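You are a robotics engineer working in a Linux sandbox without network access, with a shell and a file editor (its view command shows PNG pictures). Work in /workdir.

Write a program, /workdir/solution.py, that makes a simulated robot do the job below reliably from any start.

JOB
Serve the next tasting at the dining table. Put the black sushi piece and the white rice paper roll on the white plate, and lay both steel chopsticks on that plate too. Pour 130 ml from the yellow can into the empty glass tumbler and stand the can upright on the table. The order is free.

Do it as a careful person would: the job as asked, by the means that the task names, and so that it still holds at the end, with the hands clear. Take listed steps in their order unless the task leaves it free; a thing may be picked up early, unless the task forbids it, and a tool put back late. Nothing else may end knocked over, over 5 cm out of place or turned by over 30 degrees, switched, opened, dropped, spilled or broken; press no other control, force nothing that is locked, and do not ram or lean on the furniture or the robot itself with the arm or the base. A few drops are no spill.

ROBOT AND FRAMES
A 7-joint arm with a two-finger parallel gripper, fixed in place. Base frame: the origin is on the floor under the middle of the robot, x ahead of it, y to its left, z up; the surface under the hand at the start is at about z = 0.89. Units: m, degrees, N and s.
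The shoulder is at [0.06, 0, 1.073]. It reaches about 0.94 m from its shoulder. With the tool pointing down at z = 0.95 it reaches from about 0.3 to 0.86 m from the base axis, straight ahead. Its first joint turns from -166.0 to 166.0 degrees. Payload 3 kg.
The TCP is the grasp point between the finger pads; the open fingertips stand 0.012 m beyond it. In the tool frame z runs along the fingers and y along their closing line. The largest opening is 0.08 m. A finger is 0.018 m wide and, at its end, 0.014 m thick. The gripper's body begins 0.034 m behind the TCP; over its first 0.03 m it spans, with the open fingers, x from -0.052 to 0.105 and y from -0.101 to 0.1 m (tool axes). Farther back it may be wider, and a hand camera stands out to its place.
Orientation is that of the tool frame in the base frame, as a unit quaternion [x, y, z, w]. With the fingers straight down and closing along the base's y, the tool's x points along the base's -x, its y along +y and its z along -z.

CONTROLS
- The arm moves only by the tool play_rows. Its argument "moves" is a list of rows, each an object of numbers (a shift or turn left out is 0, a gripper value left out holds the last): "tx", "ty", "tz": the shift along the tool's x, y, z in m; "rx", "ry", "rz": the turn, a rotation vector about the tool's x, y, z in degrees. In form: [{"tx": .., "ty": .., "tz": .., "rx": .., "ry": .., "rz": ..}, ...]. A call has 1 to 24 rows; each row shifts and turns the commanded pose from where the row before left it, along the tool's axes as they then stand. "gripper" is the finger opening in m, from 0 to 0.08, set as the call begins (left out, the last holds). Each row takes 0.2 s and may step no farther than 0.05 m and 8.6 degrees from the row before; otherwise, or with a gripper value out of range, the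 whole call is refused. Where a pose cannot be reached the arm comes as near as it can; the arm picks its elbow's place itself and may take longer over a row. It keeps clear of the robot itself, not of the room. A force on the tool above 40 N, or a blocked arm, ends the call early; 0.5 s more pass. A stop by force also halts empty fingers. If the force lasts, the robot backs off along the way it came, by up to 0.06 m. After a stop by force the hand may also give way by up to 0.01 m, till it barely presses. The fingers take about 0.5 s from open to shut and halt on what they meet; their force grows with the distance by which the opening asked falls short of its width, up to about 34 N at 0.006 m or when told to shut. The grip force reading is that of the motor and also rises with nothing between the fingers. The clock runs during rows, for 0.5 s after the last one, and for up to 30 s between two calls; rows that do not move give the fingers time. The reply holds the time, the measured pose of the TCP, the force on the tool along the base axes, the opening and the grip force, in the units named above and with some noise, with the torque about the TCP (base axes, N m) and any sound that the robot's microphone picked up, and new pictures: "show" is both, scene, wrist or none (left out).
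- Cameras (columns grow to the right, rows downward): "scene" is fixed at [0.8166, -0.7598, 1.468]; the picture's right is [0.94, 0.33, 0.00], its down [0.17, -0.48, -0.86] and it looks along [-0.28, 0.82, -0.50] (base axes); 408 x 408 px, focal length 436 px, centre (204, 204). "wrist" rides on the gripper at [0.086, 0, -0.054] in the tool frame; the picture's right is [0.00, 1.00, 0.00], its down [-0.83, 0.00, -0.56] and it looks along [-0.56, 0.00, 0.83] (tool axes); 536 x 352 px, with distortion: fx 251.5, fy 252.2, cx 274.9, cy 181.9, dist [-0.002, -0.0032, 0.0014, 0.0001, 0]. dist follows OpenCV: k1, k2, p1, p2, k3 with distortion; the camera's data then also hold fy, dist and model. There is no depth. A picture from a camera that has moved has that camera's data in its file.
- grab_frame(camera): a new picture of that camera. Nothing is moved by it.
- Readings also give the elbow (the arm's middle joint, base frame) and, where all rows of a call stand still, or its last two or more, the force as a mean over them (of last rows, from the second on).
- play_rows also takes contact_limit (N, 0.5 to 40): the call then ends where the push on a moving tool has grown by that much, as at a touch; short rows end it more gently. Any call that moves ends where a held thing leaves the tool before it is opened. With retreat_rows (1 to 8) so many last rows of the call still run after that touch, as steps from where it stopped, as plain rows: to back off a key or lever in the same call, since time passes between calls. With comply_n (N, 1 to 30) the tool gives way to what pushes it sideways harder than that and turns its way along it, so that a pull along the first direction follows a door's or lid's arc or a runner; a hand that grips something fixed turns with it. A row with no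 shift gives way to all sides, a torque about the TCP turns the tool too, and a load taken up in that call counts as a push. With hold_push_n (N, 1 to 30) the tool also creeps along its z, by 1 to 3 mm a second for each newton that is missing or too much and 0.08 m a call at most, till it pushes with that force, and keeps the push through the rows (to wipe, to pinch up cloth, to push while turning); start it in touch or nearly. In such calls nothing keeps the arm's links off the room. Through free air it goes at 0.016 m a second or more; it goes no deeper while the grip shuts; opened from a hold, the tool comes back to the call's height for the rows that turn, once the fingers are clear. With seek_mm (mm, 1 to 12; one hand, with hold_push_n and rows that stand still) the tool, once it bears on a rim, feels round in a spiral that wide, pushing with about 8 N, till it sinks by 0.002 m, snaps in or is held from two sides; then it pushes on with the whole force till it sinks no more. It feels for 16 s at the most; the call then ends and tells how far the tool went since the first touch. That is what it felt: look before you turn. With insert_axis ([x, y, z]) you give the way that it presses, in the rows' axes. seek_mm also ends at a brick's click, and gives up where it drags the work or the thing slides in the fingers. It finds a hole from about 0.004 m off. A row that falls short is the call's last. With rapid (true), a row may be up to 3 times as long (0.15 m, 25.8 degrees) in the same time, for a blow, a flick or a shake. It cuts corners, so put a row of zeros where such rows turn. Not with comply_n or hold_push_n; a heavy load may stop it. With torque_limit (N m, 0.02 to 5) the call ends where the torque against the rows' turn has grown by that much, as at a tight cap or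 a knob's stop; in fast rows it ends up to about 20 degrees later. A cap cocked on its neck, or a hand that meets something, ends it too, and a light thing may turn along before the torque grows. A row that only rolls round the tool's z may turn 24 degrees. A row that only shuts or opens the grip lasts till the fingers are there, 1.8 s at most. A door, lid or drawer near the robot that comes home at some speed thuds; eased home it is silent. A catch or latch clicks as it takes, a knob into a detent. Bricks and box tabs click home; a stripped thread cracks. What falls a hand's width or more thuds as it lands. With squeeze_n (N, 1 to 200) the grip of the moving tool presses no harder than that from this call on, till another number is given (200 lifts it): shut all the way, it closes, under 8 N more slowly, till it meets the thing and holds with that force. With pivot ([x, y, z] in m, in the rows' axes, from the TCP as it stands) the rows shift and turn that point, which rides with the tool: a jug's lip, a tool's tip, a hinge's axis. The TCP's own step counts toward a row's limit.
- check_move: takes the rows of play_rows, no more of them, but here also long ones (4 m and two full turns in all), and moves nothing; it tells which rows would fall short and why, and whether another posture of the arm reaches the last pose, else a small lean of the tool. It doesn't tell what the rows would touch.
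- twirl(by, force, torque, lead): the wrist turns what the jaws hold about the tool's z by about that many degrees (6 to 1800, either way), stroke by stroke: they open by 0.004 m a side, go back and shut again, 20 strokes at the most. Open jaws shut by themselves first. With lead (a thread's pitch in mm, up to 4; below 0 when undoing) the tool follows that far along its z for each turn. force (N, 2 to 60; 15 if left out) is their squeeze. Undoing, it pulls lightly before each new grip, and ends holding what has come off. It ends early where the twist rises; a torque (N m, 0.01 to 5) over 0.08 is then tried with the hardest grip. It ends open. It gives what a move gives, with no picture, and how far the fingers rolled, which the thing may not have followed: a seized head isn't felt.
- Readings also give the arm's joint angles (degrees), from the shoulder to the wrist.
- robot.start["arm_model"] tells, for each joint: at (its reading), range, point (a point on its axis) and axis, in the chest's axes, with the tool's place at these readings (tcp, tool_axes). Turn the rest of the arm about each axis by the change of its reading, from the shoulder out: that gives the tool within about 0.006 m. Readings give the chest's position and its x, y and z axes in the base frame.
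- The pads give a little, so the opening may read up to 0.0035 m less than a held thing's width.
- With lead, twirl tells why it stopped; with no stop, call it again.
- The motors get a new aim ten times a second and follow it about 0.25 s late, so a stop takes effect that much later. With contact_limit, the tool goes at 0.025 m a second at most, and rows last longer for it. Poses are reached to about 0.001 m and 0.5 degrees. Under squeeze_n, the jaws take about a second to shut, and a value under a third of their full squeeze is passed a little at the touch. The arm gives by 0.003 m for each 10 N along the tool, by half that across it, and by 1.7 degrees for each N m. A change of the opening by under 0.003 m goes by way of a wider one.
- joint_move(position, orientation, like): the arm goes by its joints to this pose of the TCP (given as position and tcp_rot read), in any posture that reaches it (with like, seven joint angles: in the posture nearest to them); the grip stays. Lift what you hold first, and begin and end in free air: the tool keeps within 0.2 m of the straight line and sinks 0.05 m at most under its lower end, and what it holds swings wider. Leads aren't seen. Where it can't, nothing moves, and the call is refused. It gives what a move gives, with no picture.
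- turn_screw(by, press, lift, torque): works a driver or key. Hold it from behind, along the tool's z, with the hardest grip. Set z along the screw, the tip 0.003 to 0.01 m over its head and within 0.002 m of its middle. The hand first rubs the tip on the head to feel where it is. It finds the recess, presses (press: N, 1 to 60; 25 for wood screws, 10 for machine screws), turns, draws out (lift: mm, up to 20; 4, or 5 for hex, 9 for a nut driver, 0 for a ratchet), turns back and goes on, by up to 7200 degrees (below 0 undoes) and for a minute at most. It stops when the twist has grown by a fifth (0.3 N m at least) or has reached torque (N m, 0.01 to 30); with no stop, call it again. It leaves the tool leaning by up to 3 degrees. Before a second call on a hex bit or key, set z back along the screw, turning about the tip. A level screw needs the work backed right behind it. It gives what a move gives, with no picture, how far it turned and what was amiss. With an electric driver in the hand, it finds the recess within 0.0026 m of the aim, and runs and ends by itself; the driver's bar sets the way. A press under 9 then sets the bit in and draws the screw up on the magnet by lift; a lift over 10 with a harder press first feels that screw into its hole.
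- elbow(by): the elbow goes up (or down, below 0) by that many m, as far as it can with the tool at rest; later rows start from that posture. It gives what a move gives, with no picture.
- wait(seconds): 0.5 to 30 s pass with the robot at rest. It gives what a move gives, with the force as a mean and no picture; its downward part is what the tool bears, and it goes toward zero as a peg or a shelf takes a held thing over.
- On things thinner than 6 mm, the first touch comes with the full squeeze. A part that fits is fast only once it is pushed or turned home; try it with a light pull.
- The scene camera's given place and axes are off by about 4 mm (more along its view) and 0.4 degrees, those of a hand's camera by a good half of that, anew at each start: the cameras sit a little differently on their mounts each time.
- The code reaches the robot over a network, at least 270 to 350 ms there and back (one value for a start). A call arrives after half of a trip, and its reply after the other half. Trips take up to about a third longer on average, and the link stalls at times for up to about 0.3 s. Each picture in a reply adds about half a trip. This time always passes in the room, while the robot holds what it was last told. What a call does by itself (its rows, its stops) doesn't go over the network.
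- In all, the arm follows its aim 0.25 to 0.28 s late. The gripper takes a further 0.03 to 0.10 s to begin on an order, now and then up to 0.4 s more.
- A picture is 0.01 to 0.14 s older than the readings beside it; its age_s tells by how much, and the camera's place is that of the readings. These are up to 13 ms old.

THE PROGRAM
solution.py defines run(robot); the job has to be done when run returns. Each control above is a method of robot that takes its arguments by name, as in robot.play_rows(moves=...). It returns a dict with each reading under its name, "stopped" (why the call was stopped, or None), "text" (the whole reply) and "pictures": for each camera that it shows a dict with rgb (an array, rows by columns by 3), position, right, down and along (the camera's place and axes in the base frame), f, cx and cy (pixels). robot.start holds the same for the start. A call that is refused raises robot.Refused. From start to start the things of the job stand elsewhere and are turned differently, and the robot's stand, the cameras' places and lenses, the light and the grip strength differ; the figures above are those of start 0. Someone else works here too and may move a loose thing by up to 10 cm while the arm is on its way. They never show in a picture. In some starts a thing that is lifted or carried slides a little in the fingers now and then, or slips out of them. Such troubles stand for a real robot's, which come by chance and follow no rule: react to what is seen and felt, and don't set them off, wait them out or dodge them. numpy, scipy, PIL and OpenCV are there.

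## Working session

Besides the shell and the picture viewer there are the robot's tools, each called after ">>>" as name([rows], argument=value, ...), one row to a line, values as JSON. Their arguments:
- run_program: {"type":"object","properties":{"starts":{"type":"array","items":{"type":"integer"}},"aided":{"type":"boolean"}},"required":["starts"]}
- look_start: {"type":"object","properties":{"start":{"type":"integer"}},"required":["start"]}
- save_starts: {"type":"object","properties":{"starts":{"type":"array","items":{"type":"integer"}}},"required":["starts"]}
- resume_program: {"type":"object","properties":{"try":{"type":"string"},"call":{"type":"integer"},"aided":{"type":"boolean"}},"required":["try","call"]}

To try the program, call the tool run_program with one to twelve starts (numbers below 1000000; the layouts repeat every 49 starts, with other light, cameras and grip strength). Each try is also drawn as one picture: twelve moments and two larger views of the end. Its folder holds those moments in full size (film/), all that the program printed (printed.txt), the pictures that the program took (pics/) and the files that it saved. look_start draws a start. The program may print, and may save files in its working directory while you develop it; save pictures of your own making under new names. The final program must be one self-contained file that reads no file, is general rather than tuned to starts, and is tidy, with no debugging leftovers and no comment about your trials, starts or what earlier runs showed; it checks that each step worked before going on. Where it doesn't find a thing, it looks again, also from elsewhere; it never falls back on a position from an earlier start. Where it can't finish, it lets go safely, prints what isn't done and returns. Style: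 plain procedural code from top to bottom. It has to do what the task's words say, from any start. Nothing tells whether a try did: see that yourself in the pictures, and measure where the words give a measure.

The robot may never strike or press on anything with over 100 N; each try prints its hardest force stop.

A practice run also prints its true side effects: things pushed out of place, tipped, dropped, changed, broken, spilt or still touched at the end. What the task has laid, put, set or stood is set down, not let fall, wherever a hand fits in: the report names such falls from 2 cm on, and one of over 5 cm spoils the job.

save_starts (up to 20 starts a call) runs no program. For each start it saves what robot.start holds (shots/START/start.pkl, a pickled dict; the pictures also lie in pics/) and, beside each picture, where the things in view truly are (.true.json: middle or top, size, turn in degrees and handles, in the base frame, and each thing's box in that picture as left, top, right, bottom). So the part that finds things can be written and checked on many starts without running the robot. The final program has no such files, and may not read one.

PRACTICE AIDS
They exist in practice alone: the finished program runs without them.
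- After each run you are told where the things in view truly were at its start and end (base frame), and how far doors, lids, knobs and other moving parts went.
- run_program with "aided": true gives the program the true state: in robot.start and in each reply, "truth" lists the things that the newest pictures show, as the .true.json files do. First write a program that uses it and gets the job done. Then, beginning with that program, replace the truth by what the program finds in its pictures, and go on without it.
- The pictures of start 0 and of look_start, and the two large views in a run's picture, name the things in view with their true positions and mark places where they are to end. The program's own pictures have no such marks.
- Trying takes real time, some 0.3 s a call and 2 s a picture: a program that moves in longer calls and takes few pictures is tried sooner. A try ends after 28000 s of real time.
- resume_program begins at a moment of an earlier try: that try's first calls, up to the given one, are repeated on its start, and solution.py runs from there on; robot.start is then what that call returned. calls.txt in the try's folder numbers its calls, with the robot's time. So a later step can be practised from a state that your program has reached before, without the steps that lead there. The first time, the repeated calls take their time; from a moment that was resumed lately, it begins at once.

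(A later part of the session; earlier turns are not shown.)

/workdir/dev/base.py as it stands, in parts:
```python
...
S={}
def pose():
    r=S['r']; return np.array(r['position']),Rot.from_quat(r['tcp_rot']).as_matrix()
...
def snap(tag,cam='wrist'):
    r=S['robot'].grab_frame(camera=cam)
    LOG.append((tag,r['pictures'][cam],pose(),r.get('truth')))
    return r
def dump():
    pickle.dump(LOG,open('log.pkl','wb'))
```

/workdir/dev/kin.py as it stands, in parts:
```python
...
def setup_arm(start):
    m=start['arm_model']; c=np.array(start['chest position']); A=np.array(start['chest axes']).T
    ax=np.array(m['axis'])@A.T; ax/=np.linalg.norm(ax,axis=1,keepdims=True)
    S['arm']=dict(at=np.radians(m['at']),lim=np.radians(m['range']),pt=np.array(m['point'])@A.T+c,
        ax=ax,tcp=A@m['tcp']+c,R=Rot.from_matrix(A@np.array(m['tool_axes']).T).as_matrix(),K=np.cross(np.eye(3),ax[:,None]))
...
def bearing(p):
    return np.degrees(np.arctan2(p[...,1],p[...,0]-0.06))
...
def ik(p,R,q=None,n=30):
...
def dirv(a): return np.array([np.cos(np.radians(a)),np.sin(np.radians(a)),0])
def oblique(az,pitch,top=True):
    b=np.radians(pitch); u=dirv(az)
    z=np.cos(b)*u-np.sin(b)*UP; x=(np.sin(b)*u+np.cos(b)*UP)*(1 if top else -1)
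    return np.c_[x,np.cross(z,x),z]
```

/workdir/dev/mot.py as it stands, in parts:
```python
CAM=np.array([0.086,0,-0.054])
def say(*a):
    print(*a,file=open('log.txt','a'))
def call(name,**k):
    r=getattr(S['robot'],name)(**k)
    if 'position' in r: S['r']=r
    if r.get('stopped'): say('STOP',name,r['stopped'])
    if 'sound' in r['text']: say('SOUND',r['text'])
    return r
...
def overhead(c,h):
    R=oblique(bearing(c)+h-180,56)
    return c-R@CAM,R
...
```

```bash
cd /workdir; cat dev/showlog.py dev/mont.py dev/tab.py; sed -n '/^def run/,$p' solution.py
```

```text
import sys,pickle,cv2; sys.path.insert(0,'dev')
from mont import mont
L=pickle.load(open(sys.argv[1]+'/log.pkl','rb'))
sel=eval(sys.argv[2]) if len(sys.argv)>2 else range(len(L))
sel=[i for i in sel if i<len(L)]
print([(i,l[0]) for i,l in enumerate(L)])
mont([L[i][1]['rgb'][:,:,::-1].copy() for i in sel],'dev/m1.png',int(sys.argv[3]) if len(sys.argv)>3 else 3,float(sys.argv[4]) if len(sys.argv)>4 else 1,[f'{i} {L[i][0]}' for i in sel])
import cv2,sys,numpy as np
def mont(files,out,cols,scale=1.0,labels=None):
    ims=[]
    for i,f in enumerate(files):
        im=cv2.imread(f) if isinstance(f,str) else f
        im=cv2.resize(im,None,fx=scale,fy=scale,interpolation=cv2.INTER_CUBIC if scale>1 else cv2.INTER_AREA)
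        if labels: cv2.putText(im,str(labels[i]),(3,14),0,0.5,(0,255,255),1)
        ims.append(im)
    h=max(i.shape[0] for i in ims); w=max(i.shape[1] for i in ims)
    rows=(len(ims)+cols-1)//cols
    M=np.zeros((rows*h,cols*w,3),np.uint8)
    for i,im in enumerate(ims):
        M[i//cols*h:i//cols*h+im.shape[0],i%cols*w:i%cols*w+im.shape[1]]=im
    cv2.imwrite(out,M)
import json,pickle,numpy as np
for s in range(35):
    T={}
    for c in('scene','wrist'):
        for t in json.load(open(f'shots/{s}/pics/000_{c}.true.json'))['things']:
            T[(t['name'],tuple(t['centre']))]=t
    d=pickle.load(open(f'shots/{s}/start.pkl','rb'))
    print('==',s,d['position'],d['tcp_rot'],'chest',d['chest position'],'cam',d['pictures']['scene']['position'],d['pictures']['scene']['f'],d['pictures']['wrist']['f'])
    line=''
    for (n,c),t in sorted(T.items()):
        if n in('steel chopstick','side plate','sushi piece','rice paper roll','sparkling water can','tumbler','ring pull'):
            line+=f"{n.split()[-1]}{list(c)} {t.get('yaw','')} "
            if n=='ring pull': line+=f"{t['now']} "
            if n in('tumbler','sparkling water can','side plate'): line+=str(t['size'])+' '
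    print('   ',line)
names=set()
for s in range(35):
    for c in('scene','wrist'):
        for t in json.load(open(f'shots/{s}/pics/000_{c}.true.json'))['things']: names.add(t['name'])
print(names)
def run(robot):
    S['robot']=robot; S['r']=robot.start; setup_arm(robot.start); S['aim']=pose()
    P={t['name']:t for t in robot.start['truth']}
    can=P['sparkling water can']; c=np.array(can['centre']); az=bearing(c)-25
    say('opening off by',(can['yaw']+180-az-45+180)%360-180)
    R=oblique(az,45); g=np.array([c[0],c[1],1.01-0.022])-0.004*dirv(az)
    jm(g-0.09*R[:,2]+0.03*UP,R); r=snap('pre0'); say(c,inhand(r)); c=np.array([x for x in r['truth'] if 'can' in x['name']][0]['centre']); g=np.array([c[0],c[1],1.01-0.022])-0.004*dirv(az)
    go(g-0.06*R[:,2],R); snap('pre'); go(g-0.02*R[:,2],R)
    r=go(g,R,contact_limit=2); say(g,r['position']); 
    r=call('play_rows',moves=[{}],gripper=0.0); say(r['gripper_width'],r['finger_force']); snap('shut')
    r=go(g+0.125*UP-0.03*dirv(az),R,0.02); say('lift',inhand(snap('lift')))
    gl=np.array(P['tumbler']['centre']); psi=bearing(gl)-90; u=dirv(psi)
    def at(t):
        T=Rot.from_rotvec(np.radians(t)*np.cross(UP,u)).as_matrix(); a=np.radians(t)
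        lz=min(0.135,max((0.016+0.028*np.cos(a))/max(0.01,np.sin(a)),0.955-0.982+0.12*np.cos(a)+0.006*np.sin(a)))
        lip=np.array([gl[0],gl[1],0.982+lz])-u*(0.012+max(0,45-t)*0.001)
        return lip-T@(0.022*UP+0.026*u+0.004*dirv(psi-45)),T@oblique(psi-45,45)
    p,R2=at(0); mid=np.array([.06,0,p[2]])+0.6*dirv(bearing(c))
    go(mid,R,0.025); r=go(np.array([.06,0,p[2]])+0.5*dirv(bearing(p)),R2,0.025,5); r=go(p,R2,0.025,5); say(r['joint angles'],inhand(snap('t0')))
    w0=weigh(20); say('w0',w0)
    t=0
    for t1 in (25,45,58,70,76,80,84):
        r=play([at(x) for x in np.linspace(t,t1,int((t1-t)/(3 if t1<50 else 1))+1)[1:]]); t=t1
        h=inhand(snap('t%d'%t))
        if t>50: w=weigh(2),weigh(10); say(t,(np.array(w)-w0)/0.00981,h,r['joint angles'],r['gripper_width'])
        if t==80: snap('s','scene')
    r=play([at(x) for x in np.linspace(t,0,24)[1:]]); say('back',(weigh(20)-w0)/0.00981,inhand(snap('end')))
    go(np.array([.06,0,p[2]])+0.5*dirv(bearing(p)),R2,0.025,5); go(mid,R,0.025,5); go(g+0.125*UP-0.03*dirv(az),R,0.025); go(g+0.01*UP,R); r=go(g-0.005*UP,R,0.002,contact_limit=3); say(g,r['position'])
    call('play_rows',moves=[{}],gripper=0.08); go(g-0.08*R[:,2],R)
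    go(g+0.15*UP-0.05*dirv(az),R); jm(*view_pose(np.r_[gl[:2],1.2])); snap('glass')
    dump()
```

```bash
cd /workdir; python dev/showlog.py runs/007_start2 "range(16)" 4 0.75; cat runs/007_start2/log.txt
```

```text
[(0, 'pre0'), (1, 'pre'), (2, 'shut'), (3, 'lift'), (4, 't0'), (5, 't25'), (6, 't45'), (7, 't58'), (8, 't70'), (9, 't76'), (10, 't80'), (11, 's'), (12, 't84'), (13, 'end'), (14, 'glass')]
opening off by -5.602562202499826
jm [  10.4216   14.9415   -5.8612  109.6014  -52.4424   22.5479 -108.7945] [55.5479] [9.0, 14.8, -4.2, 109.6, -53.4, 22.8, -108.4] [-0.0003  0.0006  0.0004]
[0.83  0.035 0.95 ] ([(array([-0.0457,  0.0001,  0.1413]), 0)], [[0.324, 0.064, 0.936]])
[0.8263 0.0365 0.988 ] [0.8261, 0.0363, 0.9883]
0.0649 21.0
lift ([(array([-0.0243,  0.0002,  0.0299]), 0)], [[0.324, 0.064, 0.936]])
[24.4, -19.5, 15.3, 135.5, -10.7, 105.4, -20.8] ([(array([-0.0251,  0.0001,  0.03  ]), 0)], [[0.324, 0.064, 0.936]])
w0 -2.38
58 [11.213  -1.0194] ([(array([-0.0246,  0.0002,  0.0294]), 58)], [[0.324, 0.064, 0.936]]) [23.5, -26.3, -12.6, 149.3, 14.0, 87.9, -65.3] 0.0649
70 [13.2518 16.3099] ([(array([-0.0252, -0.0002,  0.0313]), 70)], [[0.324, 0.064, 0.936]]) [23.5, -23.3, -18.4, 149.5, 19.7, 89.2, -76.1] 0.0649
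76 [71.3558 62.1814] ([(array([-0.0249,  0.0002,  0.0302]), 76)], [[0.324, 0.064, 0.936]]) [23.6, -21.8, -21.1, 149.3, 22.5, 90.5, -81.4] 0.0649
80 [80.5301 96.84  ] ([(array([-0.0244, -0.0002,  0.0298]), 80)], [[0.324, 0.064, 0.936]]) [23.5, -20.7, -22.8, 149.2, 24.4, 91.7, -84.5] 0.0649
84 [120.2854 129.4597] ([(array([-0.0245,  0.0002,  0.0302]), 84)], [[0.324, 0.064, 0.936]]) [23.5, -19.0, -24.5, 148.6, 26.0, 93.3, -88.1] 0.0649
back 115.18858307849133 ([(array([-0.0242, -0.0002,  0.0299]), 0)], [[0.324, 0.064, 0.936]])
STOP play_rows stopped in row 8: the force on the tool changed by as much as was asked; the commanded pose now lies on the row's line, as far along as the tool got
[0.8263 0.0365 0.988 ] [0.8261, 0.0354, 0.991]
jm [ 30.6077 -30.6638   3.996  142.826  -19.1238  94.6367 -37.026 ] [31.174] [30.0, -30.9, 4.5, 142.9, -18.8, 94.5, -37.2] [-0.0003 -0.0002  0.0006]
```

View /workdir/dev/m1.png

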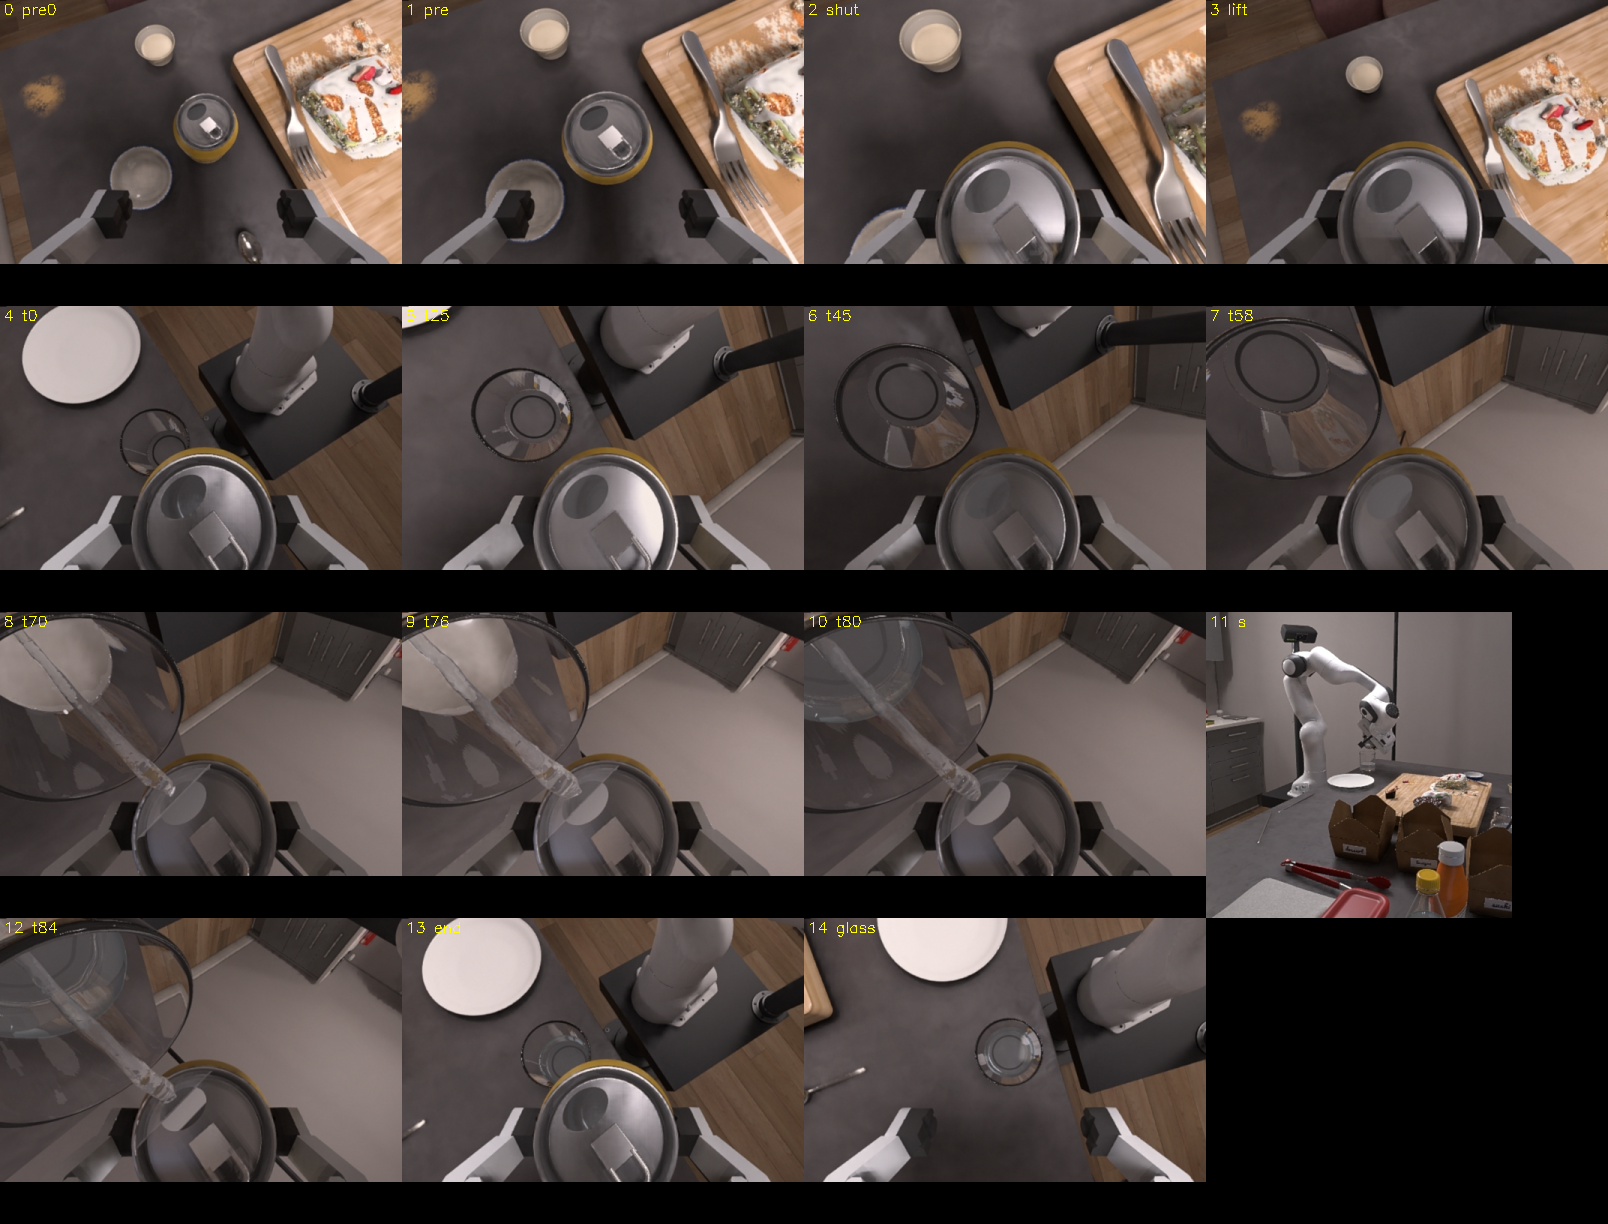

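```bash
cd /workdir; ls runs/007_start2 runs/007_start2/film; cat runs/007_start2/printed.txt | tail -20; cat runs/007_start2/calls.txt | tail -50; python - <<'E'
import pickle
L=pickle.load(open('runs/007_start2/log.pkl','rb'))
for t in L[-1][3]: print(t)
for t in L[0][3]: print(t)
E
```

```text
runs/007_start2:
calls.txt
film
film.png
log.pkl
log.txt
pics
printed.txt
solution.py

runs/007_start2/film:
00_0s.png
01_11s.png
02_17s.png
03_46s.png
04_59s.png
05_76s.png
06_87s.png
07_103s.png
08_119s.png
09_161s.png
10_170s.png
11_185s.png
4 5.5 s grab_frame
5 7.3 s play_rows
6 8.9 s play_rows
7 10.7 s play_rows
8 11.0 s grab_frame
9 13.8 s play_rows
10 14.1 s grab_frame
11 16.7 s play_rows
12 22.0 s play_rows
13 25.0 s play_rows
14 25.3 s grab_frame
15 46.3 s wait
16 48.8 s play_rows
17 49.1 s grab_frame
18 51.3 s play_rows
19 51.6 s grab_frame
20 55.2 s play_rows
21 55.6 s grab_frame
22 58.6 s wait
23 69.4 s wait
24 72.6 s play_rows
25 72.9 s grab_frame
26 75.9 s wait
27 86.8 s wait
28 88.8 s play_rows
29 89.1 s grab_frame
30 92.1 s wait
31 103.0 s wait
32 104.6 s play_rows
33 104.9 s grab_frame
34 107.9 s wait
35 118.7 s wait
36 119.1 s grab_frame
37 120.9 s play_rows
38 121.2 s grab_frame
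39 124.2 s wait
40 135.0 s wait
41 140.4 s play_rows
42 161.2 s wait
43 161.6 s grab_frame
44 164.8 s play_rows
45 170.1 s play_rows
46 172.5 s play_rows
47 174.3 s play_rows
48 176.8 s play_rows
49 178.0 s play_rows
50 179.6 s play_rows
51 181.5 s play_rows
52 184.5 s joint_move
53 184.8 s grab_frame
{'name': 'steel chopstick', 'centre': [0.301, -0.453, 0.893], 'size': [0.23, 0.006, 0.005], 'yaw': -89.0, 'tilt': 0, 'foot_top_z': [0.89, 0.895]}
{'name': 'side plate', 'centre': [0.363, -0.165, 0.9], 'size': [0.2, 0.197, 0.02], 'yaw': -115.0, 'tilt': 0, 'foot_top_z': [0.89, 0.91]}
{'name': 'steel chopstick', 'centre': [0.345, -0.679, 0.893], 'size': [0.23, 0.006, 0.005], 'yaw': -57.0, 'tilt': 0, 'foot_top_z': [0.89, 0.895]}
{'name': 'sushi piece', 'centre': [0.645, -0.384, 0.958], 'corners': [[0.66, -0.376, 0.959], [0.645, -0.366, 0.969], [0.629, -0.39, 0.966], [0.638, -0.404, 0.956]], 'top_z': 0.976}
{'name': 'rice paper roll', 'centre': [0.805, -0.368, 0.966], 'corners': [[0.846, -0.353, 0.964], [0.771, -0.339, 0.963], [0.754, -0.377, 0.962], [0.838, -0.395, 0.959]], 'top_z': 0.992}
{'name': 'sparkling water can', 'centre': [0.83, 0.034, 0.95], 'size': [0.066, 0.064, 0.12], 'yaw': -162.0, 'tilt': 0, 'foot_top_z': [0.89, 1.01]}
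{'name': 'tumbler', 'centre': [0.324, 0.064, 0.936], 'size': [0.08, 0.078, 0.092], 'yaw': -18.0, 'tilt': 0, 'foot_top_z': [0.89, 0.982]}
{'name': 'teaspoon', 'centre': [0.625, 0.03, 0.897], 'size': [0.14, 0.029, 0.014], 'yaw': 6.0, 'tilt': 0, 'foot_top_z': [0.89, 0.904], 'handles': [[0.606, 0.028, 0.897]]}
{'name': 'steel chopstick', 'centre': [0.301, -0.453, 0.893], 'size': [0.23, 0.006, 0.005], 'yaw': -89.0, 'tilt': 0, 'foot_top_z': [0.89, 0.895]}
{'name': 'side plate', 'centre': [0.363, -0.165, 0.9], 'size': [0.2, 0.197, 0.02], 'yaw': -115.0, 'tilt': 0, 'foot_top_z': [0.89, 0.91]}
{'name': 'steel chopstick', 'centre': [0.345, -0.679, 0.893], 'size': [0.23, 0.006, 0.005], 'yaw': -57.0, 'tilt': 0, 'foot_top_z': [0.89, 0.895]}
{'name': 'sushi piece', 'centre': [0.645, -0.384, 0.958], 'corners': [[0.66, -0.376, 0.959], [0.645, -0.366, 0.969], [0.629, -0.39, 0.966], [0.638, -0.404, 0.956]], 'top_z': 0.976}
{'name': 'rice paper roll', 'centre': [0.805, -0.368, 0.966], 'corners': [[0.846, -0.353, 0.964], [0.771, -0.339, 0.963], [0.754, -0.377, 0.962], [0.838, -0.395, 0.959]], 'top_z': 0.992}
{'name': 'sparkling water can', 'centre': [0.83, 0.035, 0.95], 'size': [0.066, 0.064, 0.12], 'yaw': -163.0, 'tilt': 0, 'foot_top_z': [0.89, 1.01]}
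{'name': 'tumbler', 'centre': [0.324, 0.064, 0.936], 'size': [0.08, 0.078, 0.092], 'yaw': -18.0, 'tilt': 0, 'foot_top_z': [0.89, 0.982]}
{'name': 'ring pull', 'centre': [0.821, 0.032, 1.012], 'moves': 'turns', 'axis': [-0.28, 0.96, 0.0], 'pivot': [0.83, 0.035, 1.009], 'now': 16.0, 'shut_open': [0.0, 80.0]}
{'name': 'steel fork', 'centre': [0.824, -0.078, 0.955], 'size': [0.185, 0.026, 0.02], 'yaw': -11.0, 'tilt': 2, 'foot_top_z': [0.944, 0.966]}
{'name': 'dip dish', 'centre': [0.815, 0.135, 0.905], 'size': [0.085, 0.083, 0.03], 'yaw': -90.0, 'tilt': 0, 'foot_top_z': [0.89, 0.92]}
{'name': 'teaspoon', 'centre': [0.625, 0.03, 0.897], 'size': [0.14, 0.029, 0.014], 'yaw': 6.0, 'tilt': 0, 'foot_top_z': [0.89, 0.904], 'handles': [[0.606, 0.028, 0.897]]}
{'name': 'courgette lasagne', 'centre': [0.796, -0.149, 0.963], 'corners': [[0.836, -0.191, 0.974], [0.836, -0.099, 0.951], [0.749, -0.12, 0.946], [0.743, -0.193, 0.951]], 'top_z': 0.989}
{'name': 'brown paper liner', 'centre': [0.807, -0.166, 0.945], 'corners': [[0.906, -0.241, 0.945], [0.882, -0.068, 0.945], [0.709, -0.092, 0.945], [0.733, -0.265, 0.945]], 'top_z': 0.946}
{'name': 'clear sauce cup', 'centre': [1.0, 0.05, 0.906], 'size': [0.058, 0.057, 0.032], 'yaw': -90.0, 'tilt': 0, 'foot_top_z': [0.89, 0.922]}
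{'name': 'nut cheese crumb', 'centre': [0.85, -0.198, 0.949], 'size': [0.014, 0.014, 0.006], 'yaw': -90.0, 'tilt': 1, 'foot_top_z': [0.945, 0.952]}
{'name': 'nut cheese crumb', 'centre': [0.754, -0.229, 0.951], 'size': [0.018, 0.016, 0.011], 'yaw': -90.0, 'tilt': 0, 'foot_top_z': [0.945, 0.956]}
```

```bash
cd /workdir; python dev/showlog.py runs/005_start3 "range(12)" 3 1; python - <<'E'
import pickle
L=pickle.load(open('runs/005_start3/log.pkl','rb'))
p=L[0][1]; print({k:v for k,v in p.items() if k!='rgb'})
E
```

```text
[(0, 'survey'), (1, 'survey'), (2, 'survey'), (3, 'survey'), (4, 'survey'), (5, 'survey'), (6, 'steel chopstick'), (7, 'steel chopstick'), (8, 'sushi piece'), (9, 'rice paper roll'), (10, 'side plate'), (11, 'sparkling water can'), (12, 'tumbler')]
{'position': array([0.1739, 0.5377, 1.401 ]), 'right': array([-2.067e-01, -9.784e-01, -8.000e-04]), 'down': array([-9.784e-01,  2.067e-01, -2.000e-04]), 'along': array([ 4.e-04,  8.e-04, -1.e+00]), 'f': 251.5, 'cx': 274.9, 'cy': 181.9, 'fy': 252.2, 'dist': array([-0.002 , -0.0032,  0.0014,  0.0001,  0.    ]), 'model': 'radial', 'age_s': 0.091}
```

View /workdir/dev/m1.png

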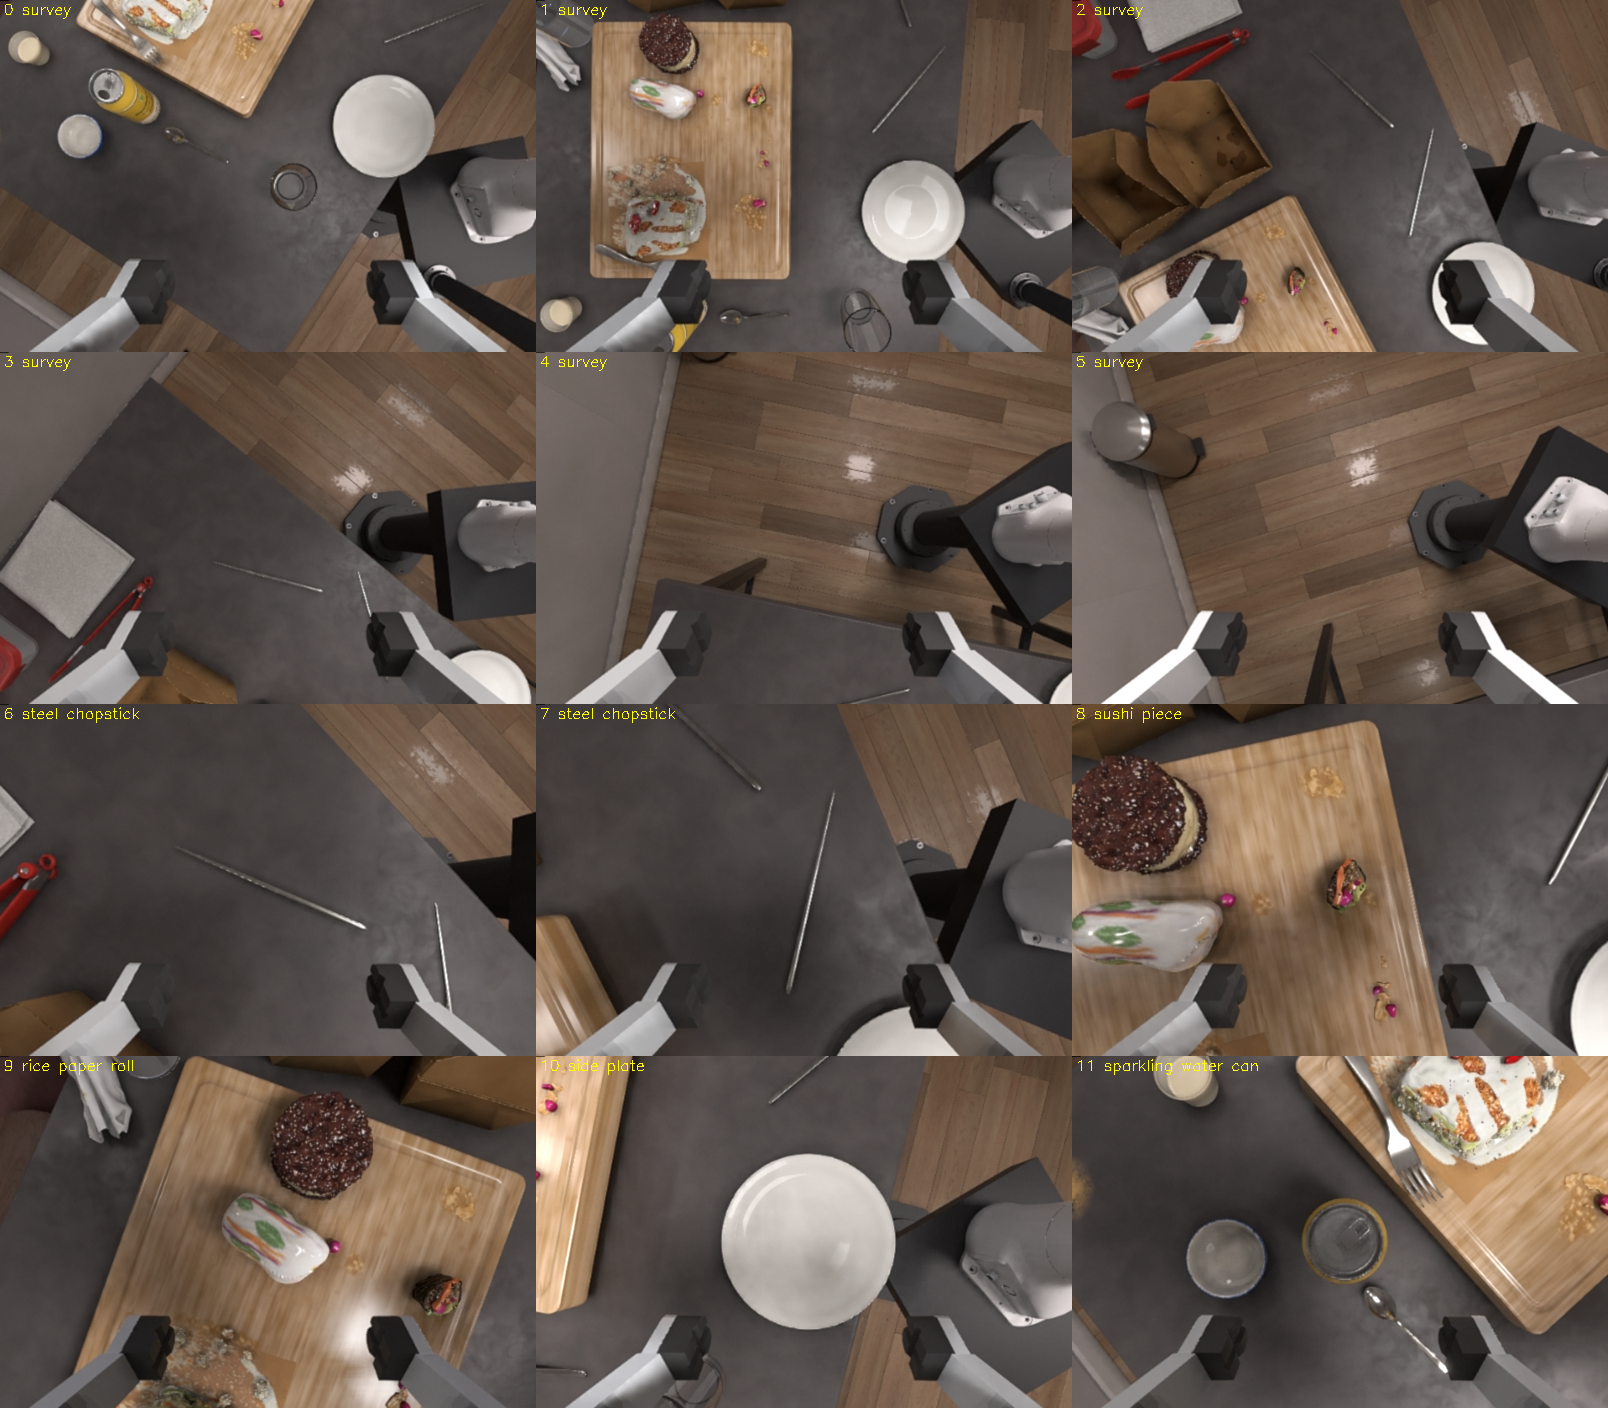

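```bash
cd /workdir; cat > dev/collect.py <<'E'
def jm(p,R):
    q,m=ik(p[None],R[None])
    r=call('joint_move',position=[float(x) for x in p],orientation=[float(x) for x in Rot.from_matrix(R).as_quat()],like=[float(x) for x in np.degrees(q[0])])
    S['aim']=(p,R); return r
def look(t,used):
    A=bearing(t)+np.arange(-180,180,15.); R=np.array([oblique(a,45) for a in A])
    c=np.array([np.r_[t[:2],1.21]-0.45*(1.21-t[2])*dirv(a) for a in A]); p=c-R@CAM
    q,m=ik(p,R); sc=np.minimum(m,20)
    for u in used: sc=sc-0.2*np.maximum(0,90-abs((A-u+180)%360-180))
    sc=sc-0.01*abs(A-bearing(t))
    i=np.argmax(sc); used.append(A[i]); say(t,A[i]-bearing(t),m[i]); jm(p[i],R[i])
def run(robot):
    S['robot']=robot; S['r']=robot.start; setup_arm(robot.start); S['aim']=pose()
    T={}
    for b in range(88,-67,-22):
        jm(*overhead(np.array([.06,0,1.4])+0.55*dirv(b),90)); r=snap('survey')
        for t in r['truth']: T[t['name'],tuple(np.round(t['centre'],2))]=t
    rng=np.random.default_rng(0)
    for (n,c),t in sorted(T.items(),key=lambda kv:bearing(np.array(kv[1]['centre']))):
        if n in('steel chopstick','side plate','sushi piece','rice paper roll','sparkling water can','tumbler'):
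            c=np.array(t['centre']); c[2]={'sparkling water can':1.01,'tumbler':.98}.get(n,c[2]); c[:2]+=rng.normal(0,.008,2); used=[]
            for k in range(3 if 'can' in n else 2):
                try: look(c,used); snap(n)
                except robot.Refused as e: say('REFUSED',e)
    dump()
E
cat dev/base.py dev/kin.py dev/mot.py dev/collect.py > solution.py
```

```text
(no output)
```

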